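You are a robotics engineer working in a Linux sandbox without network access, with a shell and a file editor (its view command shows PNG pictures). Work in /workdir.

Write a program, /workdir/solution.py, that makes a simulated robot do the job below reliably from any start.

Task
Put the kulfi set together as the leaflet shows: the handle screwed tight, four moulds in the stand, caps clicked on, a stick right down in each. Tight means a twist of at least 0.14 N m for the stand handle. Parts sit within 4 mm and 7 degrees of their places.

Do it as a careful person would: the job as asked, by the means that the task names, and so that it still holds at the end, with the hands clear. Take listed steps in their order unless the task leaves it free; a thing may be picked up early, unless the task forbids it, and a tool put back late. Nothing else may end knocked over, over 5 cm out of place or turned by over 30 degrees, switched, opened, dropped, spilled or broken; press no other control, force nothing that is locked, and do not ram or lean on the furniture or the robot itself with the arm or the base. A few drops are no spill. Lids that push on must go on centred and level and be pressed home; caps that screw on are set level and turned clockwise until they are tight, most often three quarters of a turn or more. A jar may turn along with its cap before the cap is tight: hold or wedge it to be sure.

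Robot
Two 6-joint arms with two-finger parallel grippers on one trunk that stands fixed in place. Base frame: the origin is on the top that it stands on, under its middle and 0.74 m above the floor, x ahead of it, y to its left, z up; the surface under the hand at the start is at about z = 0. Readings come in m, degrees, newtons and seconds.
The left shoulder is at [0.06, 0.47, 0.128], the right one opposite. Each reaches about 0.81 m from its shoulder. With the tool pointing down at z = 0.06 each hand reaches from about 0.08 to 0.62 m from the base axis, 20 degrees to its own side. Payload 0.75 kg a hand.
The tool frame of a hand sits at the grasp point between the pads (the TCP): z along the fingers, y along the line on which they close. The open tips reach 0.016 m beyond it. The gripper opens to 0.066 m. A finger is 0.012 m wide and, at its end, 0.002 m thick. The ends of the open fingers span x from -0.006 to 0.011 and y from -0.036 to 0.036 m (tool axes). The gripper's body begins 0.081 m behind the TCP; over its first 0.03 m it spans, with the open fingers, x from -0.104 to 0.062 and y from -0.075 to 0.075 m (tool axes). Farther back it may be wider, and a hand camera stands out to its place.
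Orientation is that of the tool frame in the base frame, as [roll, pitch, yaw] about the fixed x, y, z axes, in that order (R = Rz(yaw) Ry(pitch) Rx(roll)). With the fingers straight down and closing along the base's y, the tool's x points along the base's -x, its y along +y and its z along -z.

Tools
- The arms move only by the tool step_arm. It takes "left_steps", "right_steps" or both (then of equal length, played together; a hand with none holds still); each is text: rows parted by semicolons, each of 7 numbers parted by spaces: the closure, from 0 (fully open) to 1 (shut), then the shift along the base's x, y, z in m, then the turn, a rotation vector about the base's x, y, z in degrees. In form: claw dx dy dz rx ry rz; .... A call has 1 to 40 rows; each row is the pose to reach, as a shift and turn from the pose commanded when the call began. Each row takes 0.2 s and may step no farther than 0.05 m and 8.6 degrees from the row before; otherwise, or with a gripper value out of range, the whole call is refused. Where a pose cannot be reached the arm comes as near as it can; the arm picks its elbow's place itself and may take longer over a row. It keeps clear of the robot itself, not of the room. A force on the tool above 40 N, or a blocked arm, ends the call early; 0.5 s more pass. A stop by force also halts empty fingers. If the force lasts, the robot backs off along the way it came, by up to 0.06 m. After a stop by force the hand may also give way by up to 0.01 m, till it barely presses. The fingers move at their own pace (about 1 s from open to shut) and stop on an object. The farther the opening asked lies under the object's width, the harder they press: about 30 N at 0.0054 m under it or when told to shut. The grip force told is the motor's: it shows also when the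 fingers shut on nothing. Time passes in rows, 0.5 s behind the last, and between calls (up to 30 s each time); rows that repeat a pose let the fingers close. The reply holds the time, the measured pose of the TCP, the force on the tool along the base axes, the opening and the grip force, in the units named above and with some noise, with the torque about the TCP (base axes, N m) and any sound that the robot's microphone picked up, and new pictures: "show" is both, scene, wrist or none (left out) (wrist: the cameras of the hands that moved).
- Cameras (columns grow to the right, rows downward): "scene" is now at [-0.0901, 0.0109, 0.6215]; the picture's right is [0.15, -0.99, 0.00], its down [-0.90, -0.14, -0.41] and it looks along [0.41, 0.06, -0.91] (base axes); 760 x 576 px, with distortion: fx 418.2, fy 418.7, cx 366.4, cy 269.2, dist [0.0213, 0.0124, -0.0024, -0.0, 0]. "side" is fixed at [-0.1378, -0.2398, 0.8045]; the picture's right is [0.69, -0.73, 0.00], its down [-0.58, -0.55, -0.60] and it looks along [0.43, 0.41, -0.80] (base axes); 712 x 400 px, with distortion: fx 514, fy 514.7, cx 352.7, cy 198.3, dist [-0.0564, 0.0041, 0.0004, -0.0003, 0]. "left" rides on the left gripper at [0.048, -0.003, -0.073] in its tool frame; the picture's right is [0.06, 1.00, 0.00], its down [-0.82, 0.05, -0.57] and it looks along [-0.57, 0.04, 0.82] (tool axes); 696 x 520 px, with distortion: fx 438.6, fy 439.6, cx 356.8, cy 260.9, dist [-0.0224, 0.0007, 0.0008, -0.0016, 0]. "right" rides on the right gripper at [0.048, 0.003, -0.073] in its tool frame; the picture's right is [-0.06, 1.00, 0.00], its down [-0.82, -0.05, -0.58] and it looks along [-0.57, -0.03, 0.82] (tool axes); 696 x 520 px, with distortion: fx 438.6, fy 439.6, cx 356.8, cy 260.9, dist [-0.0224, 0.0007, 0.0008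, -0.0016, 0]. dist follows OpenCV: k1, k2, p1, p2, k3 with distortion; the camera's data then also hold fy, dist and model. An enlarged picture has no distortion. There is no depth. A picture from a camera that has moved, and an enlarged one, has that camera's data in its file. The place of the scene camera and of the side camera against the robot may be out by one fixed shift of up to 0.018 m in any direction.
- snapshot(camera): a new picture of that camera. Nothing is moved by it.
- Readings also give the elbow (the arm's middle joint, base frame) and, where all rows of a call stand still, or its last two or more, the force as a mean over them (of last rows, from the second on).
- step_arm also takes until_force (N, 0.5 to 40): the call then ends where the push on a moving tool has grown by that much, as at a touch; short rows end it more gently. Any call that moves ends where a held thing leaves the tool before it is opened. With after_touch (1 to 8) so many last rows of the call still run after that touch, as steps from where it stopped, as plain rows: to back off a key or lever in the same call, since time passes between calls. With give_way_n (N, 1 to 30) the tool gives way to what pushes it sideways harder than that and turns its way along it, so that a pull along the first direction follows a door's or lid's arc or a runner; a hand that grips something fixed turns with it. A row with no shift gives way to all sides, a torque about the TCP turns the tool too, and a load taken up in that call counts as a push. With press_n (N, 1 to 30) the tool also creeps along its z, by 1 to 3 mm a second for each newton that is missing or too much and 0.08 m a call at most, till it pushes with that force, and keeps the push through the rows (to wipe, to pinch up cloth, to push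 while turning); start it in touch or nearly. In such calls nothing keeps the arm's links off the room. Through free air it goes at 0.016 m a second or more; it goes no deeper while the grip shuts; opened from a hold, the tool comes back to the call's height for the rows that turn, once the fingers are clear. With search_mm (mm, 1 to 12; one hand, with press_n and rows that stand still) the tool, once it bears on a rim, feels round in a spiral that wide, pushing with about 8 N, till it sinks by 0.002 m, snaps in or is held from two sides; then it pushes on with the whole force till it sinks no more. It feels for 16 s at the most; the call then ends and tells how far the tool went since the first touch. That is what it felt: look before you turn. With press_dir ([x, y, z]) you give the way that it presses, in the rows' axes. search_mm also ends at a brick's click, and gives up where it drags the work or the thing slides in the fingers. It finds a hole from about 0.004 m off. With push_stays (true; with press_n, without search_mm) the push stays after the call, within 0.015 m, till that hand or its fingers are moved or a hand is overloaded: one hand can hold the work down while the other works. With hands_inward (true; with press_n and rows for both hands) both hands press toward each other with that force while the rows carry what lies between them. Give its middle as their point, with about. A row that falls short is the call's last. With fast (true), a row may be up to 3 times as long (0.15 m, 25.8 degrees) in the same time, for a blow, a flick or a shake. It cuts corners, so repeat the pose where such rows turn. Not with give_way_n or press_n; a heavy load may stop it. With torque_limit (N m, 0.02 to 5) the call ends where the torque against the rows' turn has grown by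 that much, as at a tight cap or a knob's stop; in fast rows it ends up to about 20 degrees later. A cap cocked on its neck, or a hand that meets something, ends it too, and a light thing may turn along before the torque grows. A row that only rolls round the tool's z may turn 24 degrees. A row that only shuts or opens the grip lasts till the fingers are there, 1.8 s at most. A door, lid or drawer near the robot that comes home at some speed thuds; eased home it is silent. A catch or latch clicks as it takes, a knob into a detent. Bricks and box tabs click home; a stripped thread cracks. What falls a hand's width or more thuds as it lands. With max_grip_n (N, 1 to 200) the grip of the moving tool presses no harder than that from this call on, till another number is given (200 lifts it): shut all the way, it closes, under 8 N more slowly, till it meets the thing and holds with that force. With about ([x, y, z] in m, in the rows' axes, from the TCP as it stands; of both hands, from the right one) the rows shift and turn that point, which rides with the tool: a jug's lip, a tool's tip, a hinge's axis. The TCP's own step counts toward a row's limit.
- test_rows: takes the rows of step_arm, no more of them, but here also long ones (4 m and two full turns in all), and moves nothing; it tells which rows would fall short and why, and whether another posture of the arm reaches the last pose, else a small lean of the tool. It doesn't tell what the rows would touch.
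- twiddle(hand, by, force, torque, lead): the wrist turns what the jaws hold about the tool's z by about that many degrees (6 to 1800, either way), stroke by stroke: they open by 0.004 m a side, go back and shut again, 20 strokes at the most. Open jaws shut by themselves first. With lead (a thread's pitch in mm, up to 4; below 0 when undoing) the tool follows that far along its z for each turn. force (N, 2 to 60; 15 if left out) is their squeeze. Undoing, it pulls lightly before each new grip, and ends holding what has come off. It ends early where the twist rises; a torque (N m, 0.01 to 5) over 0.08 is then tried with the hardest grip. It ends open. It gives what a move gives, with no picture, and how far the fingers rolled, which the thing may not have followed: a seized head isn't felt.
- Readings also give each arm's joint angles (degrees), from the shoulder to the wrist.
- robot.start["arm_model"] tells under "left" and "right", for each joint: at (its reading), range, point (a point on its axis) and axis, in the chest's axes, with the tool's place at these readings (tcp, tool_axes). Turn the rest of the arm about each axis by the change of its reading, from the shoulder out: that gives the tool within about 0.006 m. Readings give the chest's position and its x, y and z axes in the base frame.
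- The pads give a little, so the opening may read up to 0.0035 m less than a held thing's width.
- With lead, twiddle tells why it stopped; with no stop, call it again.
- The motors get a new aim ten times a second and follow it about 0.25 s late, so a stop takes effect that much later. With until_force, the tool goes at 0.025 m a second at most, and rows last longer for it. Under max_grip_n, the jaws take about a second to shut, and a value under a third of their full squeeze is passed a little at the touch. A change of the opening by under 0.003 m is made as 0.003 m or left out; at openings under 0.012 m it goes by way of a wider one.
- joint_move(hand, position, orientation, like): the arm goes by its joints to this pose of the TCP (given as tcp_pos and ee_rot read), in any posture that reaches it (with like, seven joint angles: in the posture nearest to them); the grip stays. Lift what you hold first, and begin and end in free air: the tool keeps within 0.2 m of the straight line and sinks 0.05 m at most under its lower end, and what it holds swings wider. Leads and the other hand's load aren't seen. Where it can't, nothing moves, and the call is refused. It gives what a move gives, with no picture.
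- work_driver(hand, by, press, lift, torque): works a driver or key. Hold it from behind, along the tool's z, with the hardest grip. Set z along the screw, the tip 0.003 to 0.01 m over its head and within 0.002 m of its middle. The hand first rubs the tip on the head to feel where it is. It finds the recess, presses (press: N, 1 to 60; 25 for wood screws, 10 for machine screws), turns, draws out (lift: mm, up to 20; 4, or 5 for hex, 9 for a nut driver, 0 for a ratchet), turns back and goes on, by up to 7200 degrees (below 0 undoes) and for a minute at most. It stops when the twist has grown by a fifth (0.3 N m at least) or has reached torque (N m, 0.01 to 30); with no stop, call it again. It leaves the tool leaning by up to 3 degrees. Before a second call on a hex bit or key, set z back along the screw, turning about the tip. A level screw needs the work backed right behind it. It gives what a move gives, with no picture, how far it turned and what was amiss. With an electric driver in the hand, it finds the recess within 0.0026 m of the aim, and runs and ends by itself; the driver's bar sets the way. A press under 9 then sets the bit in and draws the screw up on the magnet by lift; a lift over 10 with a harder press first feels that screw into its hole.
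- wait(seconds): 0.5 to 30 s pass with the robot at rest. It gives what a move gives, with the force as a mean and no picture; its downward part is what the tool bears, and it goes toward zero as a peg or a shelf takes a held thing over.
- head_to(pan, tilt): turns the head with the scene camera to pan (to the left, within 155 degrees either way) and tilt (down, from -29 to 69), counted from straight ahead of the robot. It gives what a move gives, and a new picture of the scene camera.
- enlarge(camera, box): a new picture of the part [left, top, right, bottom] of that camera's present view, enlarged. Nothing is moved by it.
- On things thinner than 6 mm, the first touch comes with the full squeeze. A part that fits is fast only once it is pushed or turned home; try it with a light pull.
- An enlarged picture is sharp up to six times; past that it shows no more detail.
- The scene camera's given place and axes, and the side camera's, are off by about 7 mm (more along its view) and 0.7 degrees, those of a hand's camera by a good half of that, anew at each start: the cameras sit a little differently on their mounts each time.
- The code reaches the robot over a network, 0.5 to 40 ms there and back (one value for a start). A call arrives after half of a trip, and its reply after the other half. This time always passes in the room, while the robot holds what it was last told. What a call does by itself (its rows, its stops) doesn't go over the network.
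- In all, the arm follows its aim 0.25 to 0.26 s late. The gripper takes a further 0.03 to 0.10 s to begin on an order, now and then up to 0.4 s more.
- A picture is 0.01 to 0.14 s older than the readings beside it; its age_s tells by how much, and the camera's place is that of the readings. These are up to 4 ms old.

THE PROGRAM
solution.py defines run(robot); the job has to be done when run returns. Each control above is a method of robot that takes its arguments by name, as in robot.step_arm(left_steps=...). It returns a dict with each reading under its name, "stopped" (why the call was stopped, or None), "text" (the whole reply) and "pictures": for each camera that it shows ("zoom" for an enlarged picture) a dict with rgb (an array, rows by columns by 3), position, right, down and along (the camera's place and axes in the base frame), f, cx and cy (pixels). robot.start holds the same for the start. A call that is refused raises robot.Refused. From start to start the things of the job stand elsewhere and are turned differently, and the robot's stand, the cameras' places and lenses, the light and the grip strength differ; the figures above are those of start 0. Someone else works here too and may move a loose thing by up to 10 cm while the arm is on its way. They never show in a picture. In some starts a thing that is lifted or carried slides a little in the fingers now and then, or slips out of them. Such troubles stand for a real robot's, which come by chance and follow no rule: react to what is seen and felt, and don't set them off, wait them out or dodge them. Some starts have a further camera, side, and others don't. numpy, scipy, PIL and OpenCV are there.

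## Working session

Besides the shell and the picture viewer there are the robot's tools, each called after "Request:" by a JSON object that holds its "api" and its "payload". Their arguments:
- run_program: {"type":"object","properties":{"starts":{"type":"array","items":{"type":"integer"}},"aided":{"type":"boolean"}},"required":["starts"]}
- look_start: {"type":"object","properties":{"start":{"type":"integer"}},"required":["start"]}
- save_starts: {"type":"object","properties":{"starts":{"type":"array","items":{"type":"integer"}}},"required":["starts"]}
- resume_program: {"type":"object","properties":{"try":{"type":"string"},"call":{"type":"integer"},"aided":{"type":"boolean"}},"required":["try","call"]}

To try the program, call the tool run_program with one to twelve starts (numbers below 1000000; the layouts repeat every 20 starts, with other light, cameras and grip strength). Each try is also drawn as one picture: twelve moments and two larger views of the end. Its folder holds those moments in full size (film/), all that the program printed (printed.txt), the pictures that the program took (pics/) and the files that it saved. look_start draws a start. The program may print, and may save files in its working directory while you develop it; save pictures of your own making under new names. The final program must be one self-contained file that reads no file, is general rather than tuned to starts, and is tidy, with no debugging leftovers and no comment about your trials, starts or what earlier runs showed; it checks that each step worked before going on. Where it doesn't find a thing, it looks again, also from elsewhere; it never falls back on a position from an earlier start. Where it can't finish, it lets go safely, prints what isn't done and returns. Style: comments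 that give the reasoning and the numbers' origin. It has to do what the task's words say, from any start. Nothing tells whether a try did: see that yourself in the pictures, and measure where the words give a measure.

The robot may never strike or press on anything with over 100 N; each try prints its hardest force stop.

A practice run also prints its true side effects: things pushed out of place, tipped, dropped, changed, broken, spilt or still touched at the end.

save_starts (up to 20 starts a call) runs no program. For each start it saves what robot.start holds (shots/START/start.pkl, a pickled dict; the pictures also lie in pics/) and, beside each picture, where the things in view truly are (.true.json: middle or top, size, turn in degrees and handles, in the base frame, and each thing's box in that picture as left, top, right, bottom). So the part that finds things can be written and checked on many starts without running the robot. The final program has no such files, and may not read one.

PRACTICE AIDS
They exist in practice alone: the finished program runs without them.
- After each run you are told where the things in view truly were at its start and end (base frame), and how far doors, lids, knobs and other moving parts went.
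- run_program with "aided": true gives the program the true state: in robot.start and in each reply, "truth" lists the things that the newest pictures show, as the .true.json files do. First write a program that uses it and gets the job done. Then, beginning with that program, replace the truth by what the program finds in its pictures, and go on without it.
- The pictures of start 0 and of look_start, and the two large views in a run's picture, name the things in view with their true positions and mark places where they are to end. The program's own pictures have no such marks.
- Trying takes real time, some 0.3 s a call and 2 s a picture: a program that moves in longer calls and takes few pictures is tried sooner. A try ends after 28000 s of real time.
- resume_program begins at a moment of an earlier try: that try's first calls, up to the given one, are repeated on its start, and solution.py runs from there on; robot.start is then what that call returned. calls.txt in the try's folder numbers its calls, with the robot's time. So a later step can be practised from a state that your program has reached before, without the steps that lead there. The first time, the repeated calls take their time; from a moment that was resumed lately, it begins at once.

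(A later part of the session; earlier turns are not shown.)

```bash
cd /workdir && cat src/p2*.py src/p3*.py
```

```text
# ---------------------------------------------------------------------------------------------
# An arm: where its tool truly is, and how to bring it somewhere in spite of its soft joints
# ---------------------------------------------------------------------------------------------

OPEN = 0.066
JOINTS = [0, 1, 3, 4, 5, 6]     # the third of the seven readings belongs to no joint
# Measured from commands and readings: a joint rests up to STICTION short of its command, and
# droops by DROOP for each N m of the arm's weight. STIFFNESS is its torque per radian of that.
STICTION = np.array([0.30, 0.57, 0.47, 0.08, 0.10, 0.24]) * DEG
DROOP = np.array([0, 0.18, 0.15, 0.4, 0.4, 0.3]) * DEG
STIFFNESS = np.array([50, 290, 260, 45, 60, 11.5])
# What calibration finds, and how large each is likely to be: joint offsets, bending per N m,
# shifts of the shoulder and of the fingers, and the camera's shift and turn on its mount.
OFFSETS, BENDING, BASE, TOOL, MOUNT = slice(0, 6), slice(6, 12), slice(12, 15), slice(15, 18), slice(18, 24)
ERROR_SIZES = np.r_[np.array([0.7, 1, 1, 2.5, 2.5, 2.5]) * DEG, np.array([0.01, 0.1, 0.2, 0.4, 0.2, 0.2]) * DEG,
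                    np.full(6, 1 * MM), np.full(3, 4 * MM), np.full(3, 0.3 * DEG)]
# Balls (x, y, z, radius; mm, tool frame) that cover the hand behind its fingers: the rail, the
# small camera, the large camera housing opposite it, the motor and the wrist.
HAND_BALLS = np.array(
    [(x, y, -84, 14) for x in (-11, 11) for y in range(-63, 64, 18)]
    + [(52, 0, -79, 13), (35, 0, -86, 8), (-80, 0, -108, 28), (-45, 0, -118, 16), (0, 0, -115, 30),
       (0, 0, -160, 36), (0, 0, -200, 42)]) * MM
LIMB_BALLS = 12                 # so many more, of 45 mm, cover the upper arm and the forearm


def turns(axis, angles):
    """Rotation matrices about a coordinate axis (0, 1 or 2), for any array of angles."""
    R = np.zeros(np.shape(angles) + (3, 3))
    i, j = (axis + 1) % 3, (axis + 2) % 3
    R[..., axis, axis] = 1
    R[..., i, i] = R[..., j, j] = np.cos(angles)
    R[..., j, i] = np.sin(angles)
    R[..., i, j] = -np.sin(angles)
    return R


class Arm:
    """Joint values q are the motors' readings; poses T are the tool's true ones unless 'read'."""

    def __init__(self, link, side):
        self.link, self.side = link, side
        start = link.robot.start
        model = start['arm_model'][side]
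        points = np.array(model['point'])[JOINTS]
        self.sign = model['axis'][0][2]         # the two arms are mirror images
        self.shoulder = points[1] + start['chest position']
        upper = points[2] - points[1]
        self.lengths = np.linalg.norm([upper, points[4] - points[2], model['tcp'] - points[4]], axis=1)
        self.crook = np.arccos(upper[2] / self.lengths[0]) - model['at'][1] * DEG
        self.low, self.high = np.array(model['range'])[JOINTS].T * DEG
        # Stay off the stops, the stretched elbow and the straight wrist, where the arm loses a motion.
        self.low = np.maximum(self.low + 8 * DEG, [-np.pi, -np.pi, self.crook + 16 * DEG, -np.pi, 14 * DEG, -np.pi])
        self.high = self.high - np.array([8, 8, 18, 8, 8, 8]) * DEG
        self.given_mount = inv(self.read_pose()) @ camera_pose(start['pictures'][side])
        self.errors = np.zeros(len(ERROR_SIZES))
        self.closure = 0.0
        self.held = None
        self.way_out = None         # while the hand is in among things: the pose to withdraw to
        self.known = None, None     # the reading from which the joints were last worked out, and they
        self.command = self.undrooped(self.joints())    # the joint values of the commanded pose
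        self.slack = np.zeros(6)    # how far each command leads its joint, droop aside

    # -- readings

    def read_pose(self):
        R = Rotation.from_euler('xyz', self.link.reading[self.side + '_ee_rot'], degrees=True)
        return pose(R.as_matrix(), self.link.reading[self.side + '_tcp_pos'])

    def joints(self):
        """The joints' readings, refined by the tool's place, which is told more finely."""
        if self.known[0] is not self.link.reading:
            q = np.array(self.link.reading[self.side + '_joint angles'])[JOINTS] * DEG
            weights = np.repeat([1 / (0.1 * MM), 1 / (0.05 * DEG)], 3)
            J = self.jacobian(q) * weights[:, None]
            miss = gap(self.chain(q)[0], self.read_pose()) * weights
            self.known = self.link.reading, q + np.linalg.solve(J.T @ J + np.eye(6) / (0.04 * DEG) ** 2, J.T @ miss)
        return self.known[1]

    def opening(self):
        return self.link.reading[self.side + '_gripper_width']

    # -- kinematics

    def chain(self, q):
        """The tool's pose as read, the joints' axes and a point on each; q may be many rows."""
        q = np.moveaxis(q, -1, 0)
        waist = turns(2, self.sign * q[0])
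        elbow = self.shoulder + self.lengths[0] * (waist @ turns(1, q[1] + self.crook))[..., 2]
        forearm = waist @ turns(1, q[1] + q[2] - np.pi / 2)
        wrist = elbow + self.lengths[1] * forearm[..., 0]
        rolled = forearm @ turns(0, self.sign * q[3])
        hand = rolled @ turns(1, q[4]) @ turns(0, self.sign * q[5]) @ turns(1, np.pi / 2)
        T = np.zeros(q.shape[1:] + (4, 4))
        T[..., :3, :3], T[..., :3, 3], T[..., 3, 3] = hand, wrist + self.lengths[2] * hand[..., 2], 1
        axes = [self.sign * waist[..., 2], waist[..., 1], waist[..., 1], self.sign * forearm[..., 0],
                rolled[..., 1], self.sign * hand[..., 2]]
        shoulder = self.shoulder + 0 * elbow
        return T, np.stack(axes, -2), np.stack([shoulder, shoulder, elbow, wrist, wrist, wrist], -2)

    def jacobian(self, q):
        T, axes, points = self.chain(q)
        return np.r_[np.cross(axes, T[:3, 3] - points).T, axes.T]

    def weight_torques(self, q):
        """Gravity's torque on each joint, from the usual link masses (kg) of this kind of arm."""
        T, axes, points = self.chain(q)
        shoulder, elbow, wrist = np.moveaxis(points[..., 1:4, :], -2, 0)
        masses = [(1, 0.79, 0.13 * shoulder + 0.87 * elbow), (2, 0.73, 0.38 * elbow + 0.62 * wrist),
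                  (5, 0.70, T[..., :3, 3] + T[..., :3, :3] @ [-0.02, 0, -0.1])]
        return sum((np.arange(6) <= last) * -9.81 * mass
                   * np.cross(axes, centre[..., None, :] - points)[..., 2] for last, mass, centre in masses)

    def true_chain(self, q, errors=None):
        e = self.errors if errors is None else errors
        T, _, points = self.chain(q + e[OFFSETS] + e[BENDING] * self.weight_torques(q))
        return shift(e[BASE]) @ T @ shift(e[TOOL]), points + e[BASE]

    def tool(self, q=None):
        return self.true_chain(self.joints() if q is None else q)[0]

    def mount(self, errors=None):
        return nudge(self.given_mount, (self.errors if errors is None else errors)[MOUNT])

    def solve(self, T, beyond=0.0):
        """The readings at which the tool truly has pose T, or None if that is out of easy reach."""
        T = shift(-self.errors[BASE]) @ T @ shift(-self.errors[TOOL])
        upper, fore, hand = self.lengths
        wrist = T[:3, 3] - hand * T[:3, 2] - self.shoulder
        cosine = (wrist @ wrist - upper ** 2 - fore ** 2) / (2 * upper * fore)
        if abs(cosine) > 1:
            return None
        bend, heading = np.arccos(cosine), heading_of(wrist)
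        lean = angle_between(wrist, Z) - np.arctan2(fore * np.sin(bend), upper + fore * cosine)
        forearm = turns(2, heading) @ turns(1, lean + bend - np.pi / 2)
        M = forearm.T @ T[:3, :3] @ turns(1, -np.pi / 2)
        q = np.array([self.sign * heading, lean - self.crook, bend + self.crook,
                      self.sign * np.arctan2(M[1, 0], -M[2, 0]), np.arccos(np.clip(M[0, 0], -1, 1)),
                      self.sign * np.arctan2(M[0, 1], M[0, 2])]) - self.errors[OFFSETS]
        if (q < self.low - beyond).any() or (q > self.high + beyond).any():
            return None
        return q - self.errors[BENDING] * self.weight_torques(q)

    def reach(self, T):
        """As solve, for a motion under way: it may use up the reserve that planning leaves."""
        q = self.solve(T, 7 * DEG)
        if q is None:
            raise Trouble(f'the {self.side} arm cannot reach {T[:3, 3].round(3)}')
        return q

    def rest_posture(self, heading=None):
        """Drawn in, high, and turned outwards: out of the head's view and of the other arm's way."""
        heading = np.sign(self.shoulder[1]) * 15 * DEG if heading is None else heading
        out = np.array([np.cos(heading), np.sin(heading), 0])
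        return self.reach(pose(hand_axes(heading, 0), self.shoulder * (1, 1, 0) + 0.24 * out + 0.28 * Z))

    def solve_line(self, A, B, count):
        """Joint values along the straight way from pose A to pose B, or None."""
        step = gap(A, B)
        path = [self.solve(nudge(A, step * t)) for t in np.linspace(0, 1, count + 1)]
        if any(q is None for q in path) or np.abs(np.diff(path, axis=0)).max() > 60 * DEG:
            return None

    def balls(self, path, opening):
        """Balls that cover fingers, hand and arm along a path: centres (rows, balls, 3) and radii."""
        T, points = self.true_chain(np.atleast_2d(path))
        corners = finger_corners(opening).reshape(2, 3, 4, 3) * MM
        fingers = np.concatenate([(a + t * (b - a)).reshape(-1, 3) for a, b, ts in (
            (corners[:, 0], corners[:, 1], (0, 0.17, 0.35, 0.55, 0.78)),
            (corners[:, 1], corners[:, 2], (0, 0.4, 0.8, 1.3, 1.7))) for t in ts])
        local = np.r_[fingers, HAND_BALLS[:, :3]]
        hand = np.einsum('nij,mj->nmi', T[:, :3, :3], local) + T[:, None, :3, 3]
        t = np.linspace(0.2, 1, LIMB_BALLS // 2)[:, None]
        limbs = [points[:, None, a] * (1 - t) + points[:, None, a + 1] * t for a in (1, 2)]
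        # The farther from the fingertips, the more a small error of the tool's tilt counts.
        radii = np.r_[0.06 * (15 * MM - fingers[:, 2]), HAND_BALLS[:, 3] + 4 * MM, np.full(LIMB_BALLS, 45 * MM)]
        return np.concatenate([hand] + limbs, axis=1), radii

    # -- motion

    def undrooped(self, q):
        return q - DROOP * self.weight_torques(q)

    def anchor(self):
        """Rows count from a commanded pose that is never told; a joint move sets it to a known one."""
        self.command, self.slack = self.undrooped(self.joints()), np.zeros(6)
        T = self.chain(self.command)[0]
        self.link.call('joint_move', hand=self.side, position=T[:3, 3].tolist(),
                       orientation=Rotation.from_matrix(T[:3, :3]).as_euler('xyz', degrees=True).tolist(),
                       like=np.insert(self.command / DEG, 2, 0).tolist())

    def send(self, goals, leads):
        """Runs the joints through `goals`, each command leading its goal by the `leads` row."""
        commands = self.undrooped(np.r_[[self.joints()], goals]) + np.r_[[self.slack], leads]
        commands += self.command - commands[0]
        aims = self.chain(commands)[0]
        rows = [aims[0]]
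        for T in aims[1:]:
            last, step = rows[-1], gap(rows[-1], T)
            count = int(max(np.linalg.norm(step[:3]) / 0.048, np.linalg.norm(step[3:]) / (8.3 * DEG))) + 1
            rows += [nudge(last, step * (i + 1) / count) for i in range(count)]
        for first in range(0, len(rows) - 1, 40):
            steps = [gap(rows[first], T) / np.repeat([1, DEG], 3) for T in rows[first + 1:first + 41]]
            text = ';'.join(' '.join(f'{value:.6f}' for value in (self.closure, *step)) for step in steps)
            reply = self.link.call('step_arm', **{self.side + '_steps': text})
            if reply['stopped']:
                self.command, self.slack = self.undrooped(self.joints()), np.zeros(6)
                return reply
        self.command, self.slack = commands[-1], leads[-1] + goals[-1] - self.joints()
        return reply

    def follow(self, path):
        """Runs through free air along joint values, each command led on by its joint's stiction."""
        start = anchor = self.joints()
        leads, lead = [], self.slack.clip(-2 * STICTION, 2 * STICTION)
        for q in path:
            moved, way = np.abs(q - anchor) > 0.03 * DEG, np.sign(q - anchor)
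            lead = np.where(moved, way * np.maximum(way * lead, 0.9 * STICTION), lead)
            anchor = np.where(moved, q, anchor)
            leads.append(lead)
        reply = self.send(np.array(path), np.array(leads))
        if reply['stopped']:
            raise Trouble(f'the {self.side} arm was stopped: {reply["stopped"]}')
        # A joint that did move now trails by just its stiction, whatever was reckoned before.
        way = np.sign(lead)
        went = way * self.joints() - (way * np.r_[[start], path]).min(axis=0) > 0.1 * DEG
        self.slack = np.where(went, way * STICTION, self.slack)

    def travel(self, corners, speed=0.16):
        """Goes through joint values in straight joint moves that start and end gently."""
        path = []
        for a, b in zip([self.joints()] + list(corners), corners):
            T = self.tool(a + np.outer(np.linspace(0, 1, 9), b - a))
            steps = np.array([gap(A, B) for A, B in zip(T, T[1:])])
            rows = 8 * max(np.linalg.norm(steps[:, :3], axis=1).max() / (0.2 * speed),
                           np.linalg.norm(steps[:, 3:], axis=1).max() / (7 * DEG))
            t = np.linspace(0, 1, int(1.15 * rows) + 3)[1:]
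            path += list(a + np.outer(t - 0.15 * np.sin(2 * np.pi * t) / (2 * np.pi), b - a))
        self.follow(path)

    def glide(self, T, speed=0.05):
        """Moves the tool straight to pose T."""
        start = self.tool()
        step = gap(start, T)
        count = int(max(np.linalg.norm(step[:3]) / (0.2 * speed), np.linalg.norm(step[3:]) / (6 * DEG))) + 2
        self.follow([self.reach(nudge(start, step * t)) for t in np.linspace(0, 1, count + 1)[1:]])

    def settle(self, T, point=np.zeros(3), within=0.8 * MM):
        """Creeps up on pose T until `point`, given in the tool's frame, is where it should be.

        The big joints move in jerks of 2 to 3 mm, so the last bit is left to the wrist alone.
        """
        allowed = np.r_[within, within, 1.5 * MM, np.full(3, 1.5 * DEG)]
        for _ in range(12):
            q, now = self.joints(), self.tool()
            miss = gap(now @ shift(point), T @ shift(point)) / allowed
            if np.linalg.norm(miss) < 1.2:
                return
            _, axes, points = self.chain(q)
            wrist = np.r_[np.cross(axes, place(now, point) - points).T, axes.T][:, 3:] / allowed[:, None]
            turn = np.linalg.lstsq(wrist, miss, rcond=None)[0]
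            if np.linalg.norm(miss - wrist @ turn) < 1:
                self.send([q + np.r_[0, 0, 0, 0.8 * turn]] * 2, [self.slack * (0, 0, 0, 1, 1, 1)] * 2)
            else:
                self.follow([q + 0.6 * (self.reach(T) - q)] * 2)

    def leaning(self, force):
        """The leads that make the tool bear down with this force; stiction eats up to 5 N of it."""
        return -force * self.jacobian(self.joints())[2] / STIFFNESS

    def press(self, force, T):
        return self.send([self.reach(T)] * 3, [self.leaning(force)] * 3)

    def relax(self):
        self.send([self.joints()] * 2, [np.zeros(6)] * 2)

    def roll(self, to, force=0):
        """Rolls the hand clockwise, seen from the wrist, to this angle; returns the twist it then feels."""
        q = self.joints()
        goals = np.linspace(q, np.r_[q[:5], self.sign * to], int(abs(to - self.sign * q[5]) / (8 * DEG)) + 2)[1:]
        reply = self.send(goals, [self.leaning(force)] * len(goals))
        if reply['stopped']:
            raise Trouble(f'the {self.side} hand was stopped in a roll: {reply["stopped"]}')
        return abs(reply[self.side + '_ft_torque'][2])

    def jaws(self, opening):
        """Sets the fingers; an opening of 0 grips with the full force."""
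        self.closure = float(np.clip(1 - opening / OPEN, 0, 1))
        text = ';'.join([f'{self.closure:.4f} 0 0 0 0 0 0'] * 3)
        self.link.call('step_arm', **{self.side + '_steps': text})

    def look(self):
        """A picture from this hand's camera, with its own fingers left out."""
        picture = self.link.call('snapshot', camera=self.side)['pictures'][self.side]
        tool = self.tool()
        view = View(picture, tool @ self.mount())
        for finger in finger_corners(self.opening()):
            view.masked |= view.silhouette(place(tool, finger * MM), 6)
        return view

    def mask(self, view):
        """Marks the pixels that this arm covers in another camera's picture."""
        centres, radii = self.balls(self.joints(), OPEN)
        ball = unit(np.array(list(itertools.product((-1, 0, 1), repeat=3)), float))
        bodies = [centre + radius * ball for centre, radius in zip(centres[0], radii) if radius > 10 * MM]
        bodies += [self.shoulder * (1, 1, 0) + 0.12 * ball, self.shoulder + 0.07 * ball]
        for body in [*bodies, *place(self.tool(), finger_corners(self.opening()) * MM)]:
            view.masked |= view.silhouette(body, 4)


class Link:
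    """The robot's controls, with the latest readings kept at hand."""

    def __init__(self, robot):
        self.robot, self.reading = robot, robot.start

    def call(self, control, **arguments):
        try:
            reply = getattr(self.robot, control)(**arguments)
        except self.robot.Refused as refusal:
            raise Trouble(f'{control} was refused: {refusal}') from refusal
        if 'left_tcp_pos' in reply:
            self.reading = reply
        return reply


# ---------------------------------------------------------------------------------------------
# The room: what stands where, and ways round it
# ---------------------------------------------------------------------------------------------

TRUNK = np.array([[-0.125, -0.045, 0], [0.045, 0.045, 0.7]])    # the trunk leans back inside this box
GRID = 10 * MM
WIDE = 15 * MM                                                  # room kept on the way between places


class Room:
    def __init__(self, arms):
        self.arms = arms
        self.at_rest = {arm: arm.balls(arm.rest_posture(), OPEN) for arm in arms}
        self.parts = []
        self.stand = None
        self.random = np.random.default_rng(0)

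    def all(self, kind):
        return [part for part in self.parts if part.kind == kind]

    def besides(self, *parts):
        return [part for part in self.parts if part not in parts]

    def other(self, arm):
        return next(a for a in self.arms if a is not arm)

    # -- the stand and what is on it

    def seated(self):
        return [part for part in self.parts if part.seat is not None]

    def on_seat(self, kind, seat):
        return next((part for part in self.all(kind) if part.seat == seat), None)

    def free_seats(self, kind):
        """A cap needs a mould under it, and a stick a cap."""
        under = {'cap': 'mould', 'stick': 'cap'}.get(kind)
        return [seat for seat in range(len(SEATS[kind]))
                if not self.on_seat(kind, seat) and (not under or self.on_seat(under, seat))]

    def seat_pose(self, kind, seat):
        return self.stand.T @ shift(np.array(SEATS[kind][seat]) * MM)

    def move_stand(self, T):
        move = T @ inv(self.stand.T)
        for part in [self.stand, *self.seated()]:
            part.T = move @ part.T

    def assembly(self):
        """The stand with all that is on it, as one shape."""
        pieces = [(STAND, (0, 0, 0))] + [(part.shape, SEATS[part.kind][part.seat]) for part in self.seated()]
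        return Turned([(x + dx, y + dy, [(r, z + dz, flag) for r, z, flag in profile])
                       for shape, (dx, dy, dz) in pieces for x, y, profile in shape.solids],
                      np.concatenate([shape.bulk / MM + (dx, dy, 0, dz, dz) for shape, (dx, dy, dz) in pieces]))

    # -- clearance

    def ground(self):
        """A grid of the spots within reach where a thing could lie: on the table or on a tray's floor."""
        spots = GRID * np.array(list(itertools.product(range(7, 66), range(-60, 61), [0])))
        for tray in self.all('cap tray') + self.all('mould tray'):
            floor = tray.shape.high[0]
            spots[(np.abs(place(inv(tray.T), spots)) < floor).all(axis=1), 2] = floor[2]
        for leaflet in self.all('leaflet'):
            behind, aside, _ = place(inv(on_table(leaflet.T)), spots).T
            spots = spots[(behind < 0) | (np.abs(aside) > LEAFLET.high[0, 1])]
        return spots

    def distance(self, points, spare=(), table=True):
        """From each point to the nearest thing on the table, or to the table; beyond 0.11 m all is one."""
        nearest = np.minimum(outside(*np.moveaxis(np.maximum(TRUNK[0] - points, points - TRUNK[1]), -1, 0)), 0.11)
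        if table:
            nearest = np.minimum(nearest, points[..., 2])
        for part in self.besides(*spare):
            near = np.linalg.norm(points - part.centre(), axis=-1) - part.shape.size < nearest
            if near.any() and not part.arm:
                nearest[near] = np.minimum(nearest[near], part.shape.distance(place(inv(part.T), points[near])))
        return nearest

    def gaps(self, arm, path, opening=None, spare=(), now=True):
        """How near each ball of the arm comes to anything at each row of a path.

        For a move that is made `now`, the load counts too, and the other arm isn't taken to be at rest.
        """
        path = np.atleast_2d(path)
        centres, radii = arm.balls(path, arm.opening() if opening is None else opening)
        if arm.held and now:
            T = arm.tool(path) @ arm.held.grip.in_hand
            skin = np.einsum('nij,mj->nmi', T[:, :3, :3], arm.held.shape.skin) + T[:, None, :3, 3]
            centres, radii = np.concatenate([skin, centres], axis=1), np.r_[np.zeros(skin.shape[1]), radii]
        apart = self.distance(centres, spare)
        # The hand also has to miss its own arm's foot and shoulder, and all of it the other arm.
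        hand = centres[:, :-LIMB_BALLS]
        from_axis = np.linalg.norm(hand[..., :2] - arm.shoulder[:2], axis=-1)
        for radius, top in ((0.105, 0.07), (0.065, 0.17)):
            apart[:, :-LIMB_BALLS] = np.minimum(apart[:, :-LIMB_BALLS], outside(from_axis - radius, hand[..., 2] - top))
        other = self.other(arm)
        theirs, their_radii = other.balls(other.joints(), other.opening()) if now else self.at_rest[other]
        between = (cdist(centres.reshape(-1, 3), theirs[0]) - their_radii).min(axis=1)
        return np.minimum(apart, between.reshape(apart.shape)) - radii

    def clearance(self, arm, path, opening=None):
        return self.gaps(arm, path, opening).min(axis=1)

    def rate(self, arm, poses, opening, spare=()):
        """The cost of going straight from pose to pose: infinite if it can't be done, low if roomy."""
        lines = []
        for A, B in zip(poses, poses[1:]):
            lines.append(arm.solve_line(A, B, 2 + int(np.linalg.norm(gap(A, B)[:3]) / (25 * MM))))
            if lines[-1] is None:
                return np.inf
        path = np.concatenate(lines)
        gaps = self.gaps(arm, path, opening, spare, now=False)
        if gaps.min() < -0.5 * MM:
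            return np.inf
        reserve = np.minimum(path - arm.low, arm.high - path).min(axis=0)
        return 0.3 * np.exp(-gaps.min(axis=0) / (5 * MM)).sum() + 2 * np.exp(-reserve / (12 * DEG)).sum()

    def route(self, arm, goal, margin=WIDE):
        """Corners of a way in straight joint moves to the goal: the shortest among random ones."""
        ends = np.array([arm.joints(), goal])
        tight = np.minimum(self.clearance(arm, ends) - 1.5 * MM, margin)
        reach = np.array([0.55, 0.55, 0.45, 0.2, 0.25, 0.11])   # m of the hand's travel per radian, at most

        def free(a, b):
            path = np.linspace(a, b, int(np.linalg.norm((b - a) * reach) / (12 * MM)) + 2)
            # Near an end that is itself in a tight spot, less room has to do.
            from_ends = np.linalg.norm((path[:, None] - ends) * reach, axis=2)
            return (self.clearance(arm, path) >= np.minimum((tight + 0.1 * from_ends).min(axis=1), margin)).all()

        nodes = ends
        for spread in (0, 0.05, 0.1, 0.2):
            if spread:
                between = ends[0] + np.outer(self.random.uniform(-0.3, 1.3, 60).clip(0, 1), ends[1] - ends[0])
                extra = (between + self.random.normal(size=(60, 6)) * spread / np.maximum(reach, 0.3)).clip(arm.low, arm.high)
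                nodes = np.r_[nodes, extra[self.clearance(arm, extra) > 1.5 * margin]]
            cost = cdist(nodes * reach, nodes * reach) + 0.1
            checked = set()
            for _ in range(150):
                before = dijkstra(cost, indices=0, return_predecessors=True)[1]
                if before[1] < 0:
                    break
                way = [1]
                while way[0] != 0:
                    way.insert(0, before[way[0]])
                for a, b in zip(way, way[1:]):
                    if (a, b) not in checked and not free(nodes[a], nodes[b]):
                        cost[a, b] = cost[b, a] = np.inf
                        break
                    checked.add((a, b))
                else:
                    return nodes[way[1:]]
        raise Trouble(f'the {arm.side} arm finds no free way')
```

```bash
cd /workdir && cat src/p4*.py src/p5*.py src/p6*.py
```

```text
# ---------------------------------------------------------------------------------------------
# The head's camera
# ---------------------------------------------------------------------------------------------

class Head:
    """The head is turned to the table once and then left alone, so one calibration serves."""

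    def __init__(self, link):
        self.link = link
        self.whole = View(link.call('head_to', pan=0, tilt=52)['pictures']['scene'])
        self.first = None

    def enlarged(self, middle, half):
        half = np.minimum(half, self.whole.size / 2)
        middle = np.clip(middle, half, self.whole.size - half)
        box = [int(round(value)) for value in (*(middle - half), *(middle + half))]
        return self.link.call('enlarge', camera='scene', box=box)['pictures']['zoom']

    def close_up(self, point, radius):
        half = max(radius / self.whole.pixel_size(point), self.whole.size[1] / 12)
        half = half * self.whole.size / self.whole.size[1]
        return View(self.enlarged(self.whole.pixels(point), half), self.whole.T)

    def panorama(self):
        """The table in one sharp picture, pieced together from six enlarged ones."""
        f, size = 2.8 * self.whole.f[0], (self.whole.size * (2.8, 1.8)).astype(int)
        total, weights = 0, 1e-6
        for middle in itertools.product((0.18, 0.5, 0.82), (0.345, 0.655)):
            tile = self.enlarged(middle * self.whole.size, 0.18 * self.whole.size)
            scale = f / tile['f']
            warp = np.c_[scale * np.eye(2), size / 2 - scale * np.array([tile['cx'], tile['cy']])]
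            rows, columns = (np.minimum(np.arange(n), np.arange(n)[::-1]) for n in tile['rgb'].shape[:2])
            weight = cv2.warpAffine(np.outer(rows, columns).astype(np.float32), warp, tuple(map(int, size)))[..., None]
            total += weight * cv2.warpAffine(tile['rgb'], warp, tuple(map(int, size)), flags=cv2.INTER_CUBIC)
            weights += weight
        view = View({'rgb': total / weights, 'f': f, 'cx': size[0] / 2, 'cy': size[1] / 2}, self.whole.T)
        view.masked = weights[..., 0] < 200     # the blank margin and the tiles' outermost pixels
        self.first = self.first or view
        view.changed = np.abs(cv2.blur(view.rgb - self.first.rgb, (3, 3))).max(axis=2) > 10
        return view

    def calibrate(self, stand):
        """Moves the camera to where it sees the stand in the place that the arms found for it."""
        view = self.close_up(stand.centre(), 0.1)
        guess = search(view, STAND, [stand.T @ spin(a * DEG) for a in (-3, 0, 3)], 150, level=False)[0][1]
        trust = belief(15 * MM, 15 * MM, 0.7 * DEG, 0.7 * DEG, pivot=view.T[:3, 3] - stand.T[:3, 3])
        seen, share = fit([view], STAND, guess, trust, expected=stand.T, blurs=(8, 6, 4, 3, 2, 1.5, 1, 1))
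        if share < 0.55:
            raise Trouble('the head does not see the stand where the hands saw it')
        self.whole.T = stand.T @ inv(seen) @ self.whole.T


# ---------------------------------------------------------------------------------------------
# Calibration of the arms: the stand, seen from many postures, has to come out in one place
# ---------------------------------------------------------------------------------------------

FINGERTIPS = np.array([4, 0, 10]) * MM
SIGHTING_ERROR = np.repeat([0.4 * MM, 0.15 * DEG], 3)


def viewpoints(room, arm, target, count):
    """Postures that show the target to the hand's camera and tell the joints' errors apart best."""
    towards, postures = heading_of(target - arm.shoulder), []
    for _ in range(4000):
        heading, tilt, roll, distance = room.random.uniform([-50, 0, -110, 0.17], [50, 60, 110, 0.27])
        R = hand_axes(towards + heading * DEG, tilt * DEG) @ rot(roll * DEG * Z)
        sight = R @ rot(-25 * DEG * Y) @ Z     # passes between the open fingertips
        q = arm.solve(pose(R, target - distance * sight - R @ arm.given_mount[:3, 3]))
        # The arm is not yet calibrated, so it keeps three times the usual room.
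        if sight[2] < -0.5 and q is not None and room.clearance(arm, q, OPEN)[0] > 3 * WIDE:
            postures.append(q)
            if len(postures) == 60:
                break
    if len(postures) < count:
        return postures
    postures = np.array(postures)
    cameras = [arm.true_chain(postures, e)[0] @ arm.mount(e) @ shift(0.2 * Z)
               for e in np.r_[[np.zeros(len(ERROR_SIZES))], np.diag(ERROR_SIZES)]]
    effects = np.array([[gap(A, B) for A, B in zip(cameras[0], moved)] for moved in cameras[1:]])
    effects = np.r_[effects, np.eye(6)[:, None].repeat(len(postures), axis=1) * 0.05] / SIGHTING_ERROR
    told = np.einsum('inj,knj->nik', effects, effects)
    known, chosen = np.eye(len(effects)), []
    for _ in range(count):
        chosen.append(np.linalg.slogdet(known + told)[1].argmax())
        known, told[chosen[-1]] = known + told[chosen[-1]], 0
    return min(itertools.permutations(postures[chosen]),
               key=lambda order: np.abs(np.diff(order, axis=0)).max(axis=1).sum())


def stand_seen(view, T):
    """The stand's pose in a picture from a camera that may be some degrees out; None if it isn't there."""
    guesses = [shift(depth * view.T[:3, 2]) @ T @ spin(turn * DEG)
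               for turn in (-8, -4, 0, 4, 8) for depth in (-0.015, 0, 0.015)]
    trust = belief(30 * MM, 30 * MM, 8 * DEG, 8 * DEG)
    fits = [fit([view], STAND, guess, trust, blurs=(8, 6, 4, 3, 2, 1.5, 1, 1))
            for _, guess in search(view, STAND, guesses, 160, level=False)[:2]]
    return max((result for result in fits if result[1] > 0.6), key=lambda result: result[1], default=[None])[0]


def fingertips_seen(arm, views):
    """The fingertips in the camera's frame: in the mean of some pictures only the fingers are sharp."""
    mean = View({'rgb': np.mean([view.rgb for view in views], axis=0), 'f': views[0].f[0], 'fy': views[0].f[1],
                 'cx': views[0].c[0], 'cy': views[0].c[1]}, arm.given_mount)
    fingers = finger_edges(arm.opening())
    trust = belief(4 * MM, 4 * MM, 0.3 * DEG, 0.3 * DEG, pivot=arm.given_mount[:3, 3])
    guesses = [T for _, T in search(mean, fingers, [shift(z * MM * Z) for z in range(-9, 10, 3)], 60)]
    tool, share = max((fit([mean], fingers, T, trust, np.eye(4), blurs=(10, 7, 5, 3, 2, 1.5, 1)) for T in guesses[:3]),
                      key=lambda result: result[1])
    return place(inv(arm.given_mount) @ tool, FINGERTIPS) if share > 0.5 else None


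def solve_errors(arms, stand, sightings, fingertips):
    """Fits both arms' errors and the stand's place to all sightings; returns each one's misfit."""
    count = len(ERROR_SIZES)

    def stand_pose(x):
        return shift([*(x[-3:-1] * 20 * MM), 0]) @ stand.T @ spin(x[-1] * 3 * DEG)

    def misfits(x):
        rows = []
        for arm, errors in zip(arms, x[:-3].reshape(2, count) * ERROR_SIZES):
            if sightings[arm]:
                q, seen = map(np.array, zip(*sightings[arm]))
                T = arm.true_chain(q, errors)[0] @ arm.mount(errors) @ seen @ inv(stand_pose(x))
                rows.append(np.c_[place(T, stand.centre()) - stand.centre(),
                                  Rotation.from_matrix(T[:, :3, :3]).as_rotvec()] / SIGHTING_ERROR)
        return np.concatenate(rows)

    def residuals(x):
        tips = [(place(inv(arm.mount(errors)), FINGERTIPS) - fingertips[arm]) / (0.3 * MM)
                for arm, errors in zip(arms, x[:-3].reshape(2, count) * ERROR_SIZES) if fingertips.get(arm) is not None]
        return np.r_[misfits(x).ravel(), np.ravel(tips), x]

    x = least_squares(residuals, np.r_[np.ravel([arm.errors / ERROR_SIZES for arm in arms]), 0, 0, 0],
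                      loss='soft_l1', f_scale=2.5, xtol=1e-4).x
    result = np.abs(misfits(x)).max(axis=1)
    arms[0].errors, arms[1].errors = x[:-3].reshape(2, count) * ERROR_SIZES
    stand.T = stand_pose(x)
    return result


# ---------------------------------------------------------------------------------------------
# Finding things on the table: colour tells roughly where, edges tell exactly what and how
# ---------------------------------------------------------------------------------------------

def lying(height, slope=0):
    """On its side along x, its foot's middle at this height (mm) and its axis rising by the slope."""
    return pose(rot((90 - slope) * DEG * Y), height * MM * Z)


def stands_up(T):
    return abs(T[2, 2]) > 0.95


def each_way(rests, degrees):
    return [spin(a * DEG) @ T for T in rests for a in ([0] if stands_up(T) else degrees)]


# The ways in which a part can come to rest on a flat top follow from its profile.
RESTS = {'handle': [np.eye(4), lying(9.5, 2.3)], 'mould': [lying(11, 7), np.eye(4), lying(88, -90)],
         'cap': [np.eye(4), lying(23.8), lying(22, -90)], 'stick': [lying(2.5)]}
LIES = {kind: each_way(rests, range(0, 360, 10)) for kind, rests in RESTS.items()}
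LIES['stick'] = each_way(RESTS['stick'], range(0, 180, 4))
LIES['stand'] = [spin(a * DEG) for a in range(0, 360, 10)]
LIES['cap tray'] = LIES['mould tray'] = [spin(a * DEG) for a in range(-32, 33, 4)]
LIES['leaflet'] = each_way([lying(3, 60)], range(-21, 22, 3))
# Each thing's own colour comes first, then those of what it may carry or show inside.
COLOURS = {'cap tray': ('wood', 'red'), 'mould tray': ('wood', 'steel'), 'stand': ('steel', 'red'),
           'handle': ('black',), 'mould': ('steel', 'black'), 'cap': ('red',), 'stick': ('wood',)}


def colour_cues(view, ground):
    """Where the picture has each colour. Judging against the table takes out light and colour cast."""
    table = view.pixels(ground[ground[:, 2] == 0])
    table = table[view.inside(table)].astype(int)
    if len(table) < 20:
        raise Trouble('the table is out of sight')
    red, green, blue = np.moveaxis((view.rgb + 1) / np.median(view.rgb[table[:, 1], table[:, 0]], axis=0), 2, 0)
    cues = {'steel': (blue > 1.07 * red) & (green > 0.3), 'red': red > 1.9 * green, 'black': red < 0.3,
            'wood': (red > 1.25 * blue) & (red < 1.9 * green)}
    return {colour: cue & ~view.masked for colour, cue in cues.items()}


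def places_by_colour(view, shape, rests, ground, cue, count):
    """For each way to rest, the few places where the shape would cover most of the cue."""
    # Only a patch of about the shape's size counts, not a whole wall of that colour.
    near, wide = (cv2.blur(cue.astype(np.float32), (int(size / view.pixel_size(ground.mean(axis=0))) | 1,) * 2)
                  for size in (GRID, 3 * shape.size))
    cue = near - wide
    skin = shape.skin[np.linspace(0, len(shape.skin) - 1, 23).astype(int)]
    for rest in rests:
        rest = shift(-place(rest, shape.middle) * (1, 1, 0)) @ rest
        pixels = view.pixels(ground[:, None] + place(rest, shape.middle + 0.9 * (skin - shape.middle)))
        cover = cv2.remap(cue, pixels.astype(np.float32), None, cv2.INTER_NEAREST).mean(axis=1)
        for _ in range(count):
            best = cover.argmax()
            if cover[best] > 0.1:
                yield shift(ground[best]) @ rest
            cover[np.linalg.norm(ground - ground[best], axis=1) < 35 * MM] = 0


def recognise(view, shape, T, others=(), across=10 * MM):
    """Fits a thing that rests about as T says: its height and slope hold, its place and turn less."""
    trust = belief(across, 3 * MM, 2 * DEG, 8 * DEG, pivot=T[:3, :3] @ shape.middle)
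    return fit([view], shape, T, trust, others=others, blurs=(6, 4, 3, 2, 1.5, 1))


def find(view, shape, guesses, reach, others, count):
    """Slides the guesses up to `reach` and fits the likeliest: (pose, share), best first."""
    if not guesses:
        return []
    reach = reach / view.pixel_size(np.mean(guesses, axis=0)[:3, 3])
    found, tried = [], []
    for _, T in search(view, shape, guesses, reach, others, shrink=4 if shape.size > 120 * MM else 2):
        middle = place(T, shape.middle)
        if sum(np.linalg.norm(middle - other) < 25 * MM for other in tried) < 4 and len(tried) < 4 * count + 8:
            tried.append(middle)
            found.append(recognise(view, shape, T, others))
    return sorted(found, key=lambda item: -item[1])


# ---------------------------------------------------------------------------------------------
# The work cell: getting about, and knowing what is where
# ---------------------------------------------------------------------------------------------

COUNTS = {'leaflet': 1, 'cap tray': 1, 'mould tray': 1, 'stand': 1, 'handle': 1, 'mould': 4, 'cap': 4, 'stick': 4}
# The share of a thing's edges that a picture has to show: midway between true and chance fits.
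SURE = {'leaflet': 0.5, 'cap tray': 0.5, 'mould tray': 0.5, 'stand': 0.58, 'handle': 0.6, 'mould': 0.62,
        'cap': 0.58, 'stick': 0.55}


def levelled(view, shape, T, others=()):
    """The pose of a thing that stands flat on the table, from a looser fit."""
    middle = place(T, shape.middle)
    T = on_table(shift(view.on_level(view.pixels(middle), shape.middle[2]) - middle) @ T)
    return fit([view], shape, T, belief(10 * MM, 0.01 * MM, 0.01 * DEG, 5 * DEG), others=others, blurs=(3, 2, 1.5))[0]


def sits_on(T, seat, shape):
    """Whether a part is in its seat. Until they are driven home, caps and handle rest 3 to 5 mm high."""
    off = place(T, shape.middle) - place(seat, shape.middle)
    return np.hypot(*off[:2]) < 6 * MM and abs(off[2]) < 7 * MM and angle_between(T[:3, 2], Z) < 7 * DEG


class Cell:
    def __init__(self, robot):
        self.link = Link(robot)
        self.arms = Arm(self.link, 'left'), Arm(self.link, 'right')
        self.room = Room(self.arms)
        self.head = None
        self.calibrated = False

    def go(self, arm, q, margin=WIDE):
        """Only one arm is out at a time."""
        self.park(self.room.other(arm))
        arm.travel(self.room.route(arm, q, margin))

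    def park(self, arm):
        if np.abs(arm.rest_posture() - arm.joints()).max() > 8 * DEG:
            arm.travel(self.room.route(arm, arm.rest_posture(), 2 * WIDE))
            arm.anchor()

    def begin(self):
        """Nothing has been seen yet, so each arm draws in and up before it swings aside."""
        for arm in self.arms:
            arm.travel([arm.rest_posture(heading_of(arm.tool()[:3, 3] - arm.shoulder)), arm.rest_posture()])
            arm.anchor()
        self.head = Head(self.link)

    def head_view(self, point=None, radius=None):
        view = self.head.panorama() if point is None else self.head.close_up(point, radius)
        for arm in self.arms:
            arm.mask(view)
        return view

    # -- finding things

    def survey(self):
        """Looks over the table afresh: first where things were or belong, then everywhere."""
        room, view = self.room, self.head_view()
        before, room.parts = room.parts, [part for part in room.parts if part.arm or part.seat is not None]
        for kind in COUNTS:
            if kind == 'stand':
                self.find_stand(view)
                continue
            self.seek(view, kind, [part.T for part in before if part.kind == kind and part not in room.parts])
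            if kind not in SEATS and not room.all(kind):
                raise Trouble(f'the {kind} is not to be seen')

    def candidates(self, view, kind, shape, hints):
        """Poses at which the picture shows this kind of thing; `hints` are lists of guesses."""
        room = self.room
        others = [] if kind == 'stand' else room.parts
        for guesses in hints:
            yield from find(view, shape, guesses, 3 * MM if kind == 'stick' else 15 * MM, others, 1)[:1]
        ground = room.ground()
        if kind not in COLOURS:
            coarse = ground[(np.round(ground[:, :2] / GRID) % 6 == 0).all(axis=1)]
            yield from find(view, shape, [shift(spot) @ T for spot in coarse for T in LIES[kind]], 4 * GRID, others, 1)
            return
        cues = colour_cues(view, ground)
        cue = np.any([cues[colour] for colour in COLOURS[kind]], axis=0)
        for part in others:
            if part.kind in COLOURS and COLOURS[part.kind][0] in COLOURS[kind]:
                # A stick has the trays' colour: on them it shows only as a change.
                cue &= ~view.silhouette(place(part.T, part.shape.skin), 4) | view.changed & ('tray' in part.kind)
        missing = COUNTS[kind] - len(room.all(kind))
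        guesses = list(places_by_colour(view, shape, LIES[kind], ground, cue, missing + 2))
        yield from find(view, shape, guesses, 2 * GRID, others, missing)

    def find_stand(self, view):
        room, shape = self.room, self.room.assembly()
        hints = [[room.stand.T @ T for T in LIES['stand']]] if room.stand else []
        T = next((T for T, share in self.candidates(view, 'stand', shape, hints) if note('stand', round(share, 2), ps(T)) or share > SURE['stand']), None)
        if T is None:
            room.parts += [room.stand] if room.stand else []
            raise Trouble('the stand is not to be seen')
        room.stand = room.stand or Part('stand', T)
        room.move_stand(levelled(view, shape, T))
        room.parts.append(room.stand)
        # What is loose on the stand and in plain view has to be there still.
        for part in room.seated():
            if not part.fast and not (part.kind == 'mould' and room.on_seat('cap', part.seat)):
                T, share = recognise(view, part.shape, part.T, room.besides(part), 2 * MM)
                note('seated', part.kind, part.seat, round(share, 2), gs(part.T, T))
                if 0 < share < SURE[part.kind] - 0.15:
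                    room.parts.remove(part)

    def seek(self, view, kind, last_seen=()):
        """Adds the things of this kind that the picture shows, until none is missing."""
        room, shape = self.room, SHAPES[kind]
        seats = {seat: room.seat_pose(kind, seat) for seat in room.free_seats(kind)} if kind in SEATS else {}
        holders = {'stick': [tray.T @ shift([x * MM, y * MM, 4 * MM]) for tray in room.all('cap tray') for x, y in HOLES],
                   'mould': [tray.T @ shift([x * MM, y * MM, 0]) @ lying(30) @ shift(-MOULD.middle)
                             for tray in room.all('mould tray') for x, y in CRADLES]}
        hints = [[T] for T in (*holders.get(kind, ()), *last_seen, *seats.values())]
        candidates = self.candidates(view, kind, shape, hints)
        while len(room.all(kind)) < COUNTS[kind]:
            T, share = next(candidates, (None, None))
            if T is None:
                return
            part = Part(kind, levelled(view, shape, T) if 'tray' in kind else T)
            note('seek', kind, round(share, 2), ps(T))
            if share > SURE[kind] and all(np.linalg.norm(part.centre() - other.centre()) > 25 * MM for other in room.all(kind)):
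                part.seat = next((seat for seat in seats if sits_on(T, seats[seat], shape)), None)
                room.parts.append(part)

    def look_around(self, kind):
        """Searches the table with the hands' cameras, first round the stand, which hides the most."""
        room = self.room
        spots = np.array(list(itertools.product((0.14, 0.31, 0.48), (-0.4, -0.2, 0, 0.2, 0.4), [0])))
        for spot in sorted(spots, key=lambda spot: np.linalg.norm(spot - room.stand.centre() - 0.06 * X)):
            arm = min(self.arms, key=lambda arm: np.linalg.norm(spot - arm.shoulder))
            for q in viewpoints(room, arm, spot, 1):
                self.go(arm, q)
                self.seek(arm.look(), kind)
            if len(room.all(kind)) == COUNTS[kind]:
                return
        raise Trouble(f'a {kind} is nowhere to be seen')

    def watch_stand(self):
        """Follows small shifts of the stand with the head."""
        room, shape = self.room, self.room.assembly()
        view = self.head_view(place(room.stand.T, shape.middle), 0.11)
        held = [part for part in room.parts if part.arm]
        T, share = recognise(view, shape, room.stand.T, held)
        T = levelled(view, shape, T, held)
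        moved = np.linalg.norm(gap(room.stand.T, T)[:3])
        note('watch stand', round(share, 2), gs(room.stand.T, T))
        if share < SURE['stand'] or moved > 8 * MM:
            raise Trouble('the stand is not where it was')
        room.move_stand(T)
        return moved

    # -- calibration

    def calibrate(self):
        room, stand = self.room, self.room.stand
        self.watch_stand()
        as_seen = stand.T
        sightings, fingertips = {arm: [] for arm in self.arms}, {}
        try:
            for arm in self.arms:
                views = []
                for q in viewpoints(room, arm, stand.centre(), 7):
                    self.go(arm, q, 2.5 * WIDE)
                    self.link.call('wait', seconds=0.5)
                    views.append(arm.look())
                    T = stand_seen(views[-1], stand.T)
                    if T is not None:
                        sightings[arm].append((arm.joints(), inv(views[-1].T) @ T))
                        solve_errors(self.arms, stand, sightings, fingertips)
                if len(sightings[arm]) < 5:
                    raise Trouble(f'the {arm.side} hand does not see the stand')
                fingertips[arm] = fingertips_seen(arm, views)
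            self.park(arm)
            misfits = solve_errors(self.arms, stand, sightings, fingertips)
            note('calibration', misfits.round(1), fingertips.values(), stand.T[:3, 3], [(arm.errors / ERROR_SIZES).round(1) for arm in self.arms])
            found, stand.T = stand.T, as_seen
            if self.watch_stand() > 1.5 * MM or np.median(misfits) > 4:
                raise Trouble('the stand has moved while the arms were being calibrated on it')
            stand.T = found
            self.head.calibrate(stand)
        except Trouble:
            for arm in self.arms:
                arm.errors = np.zeros(len(ERROR_SIZES))
            raise
        self.calibrated = True
```

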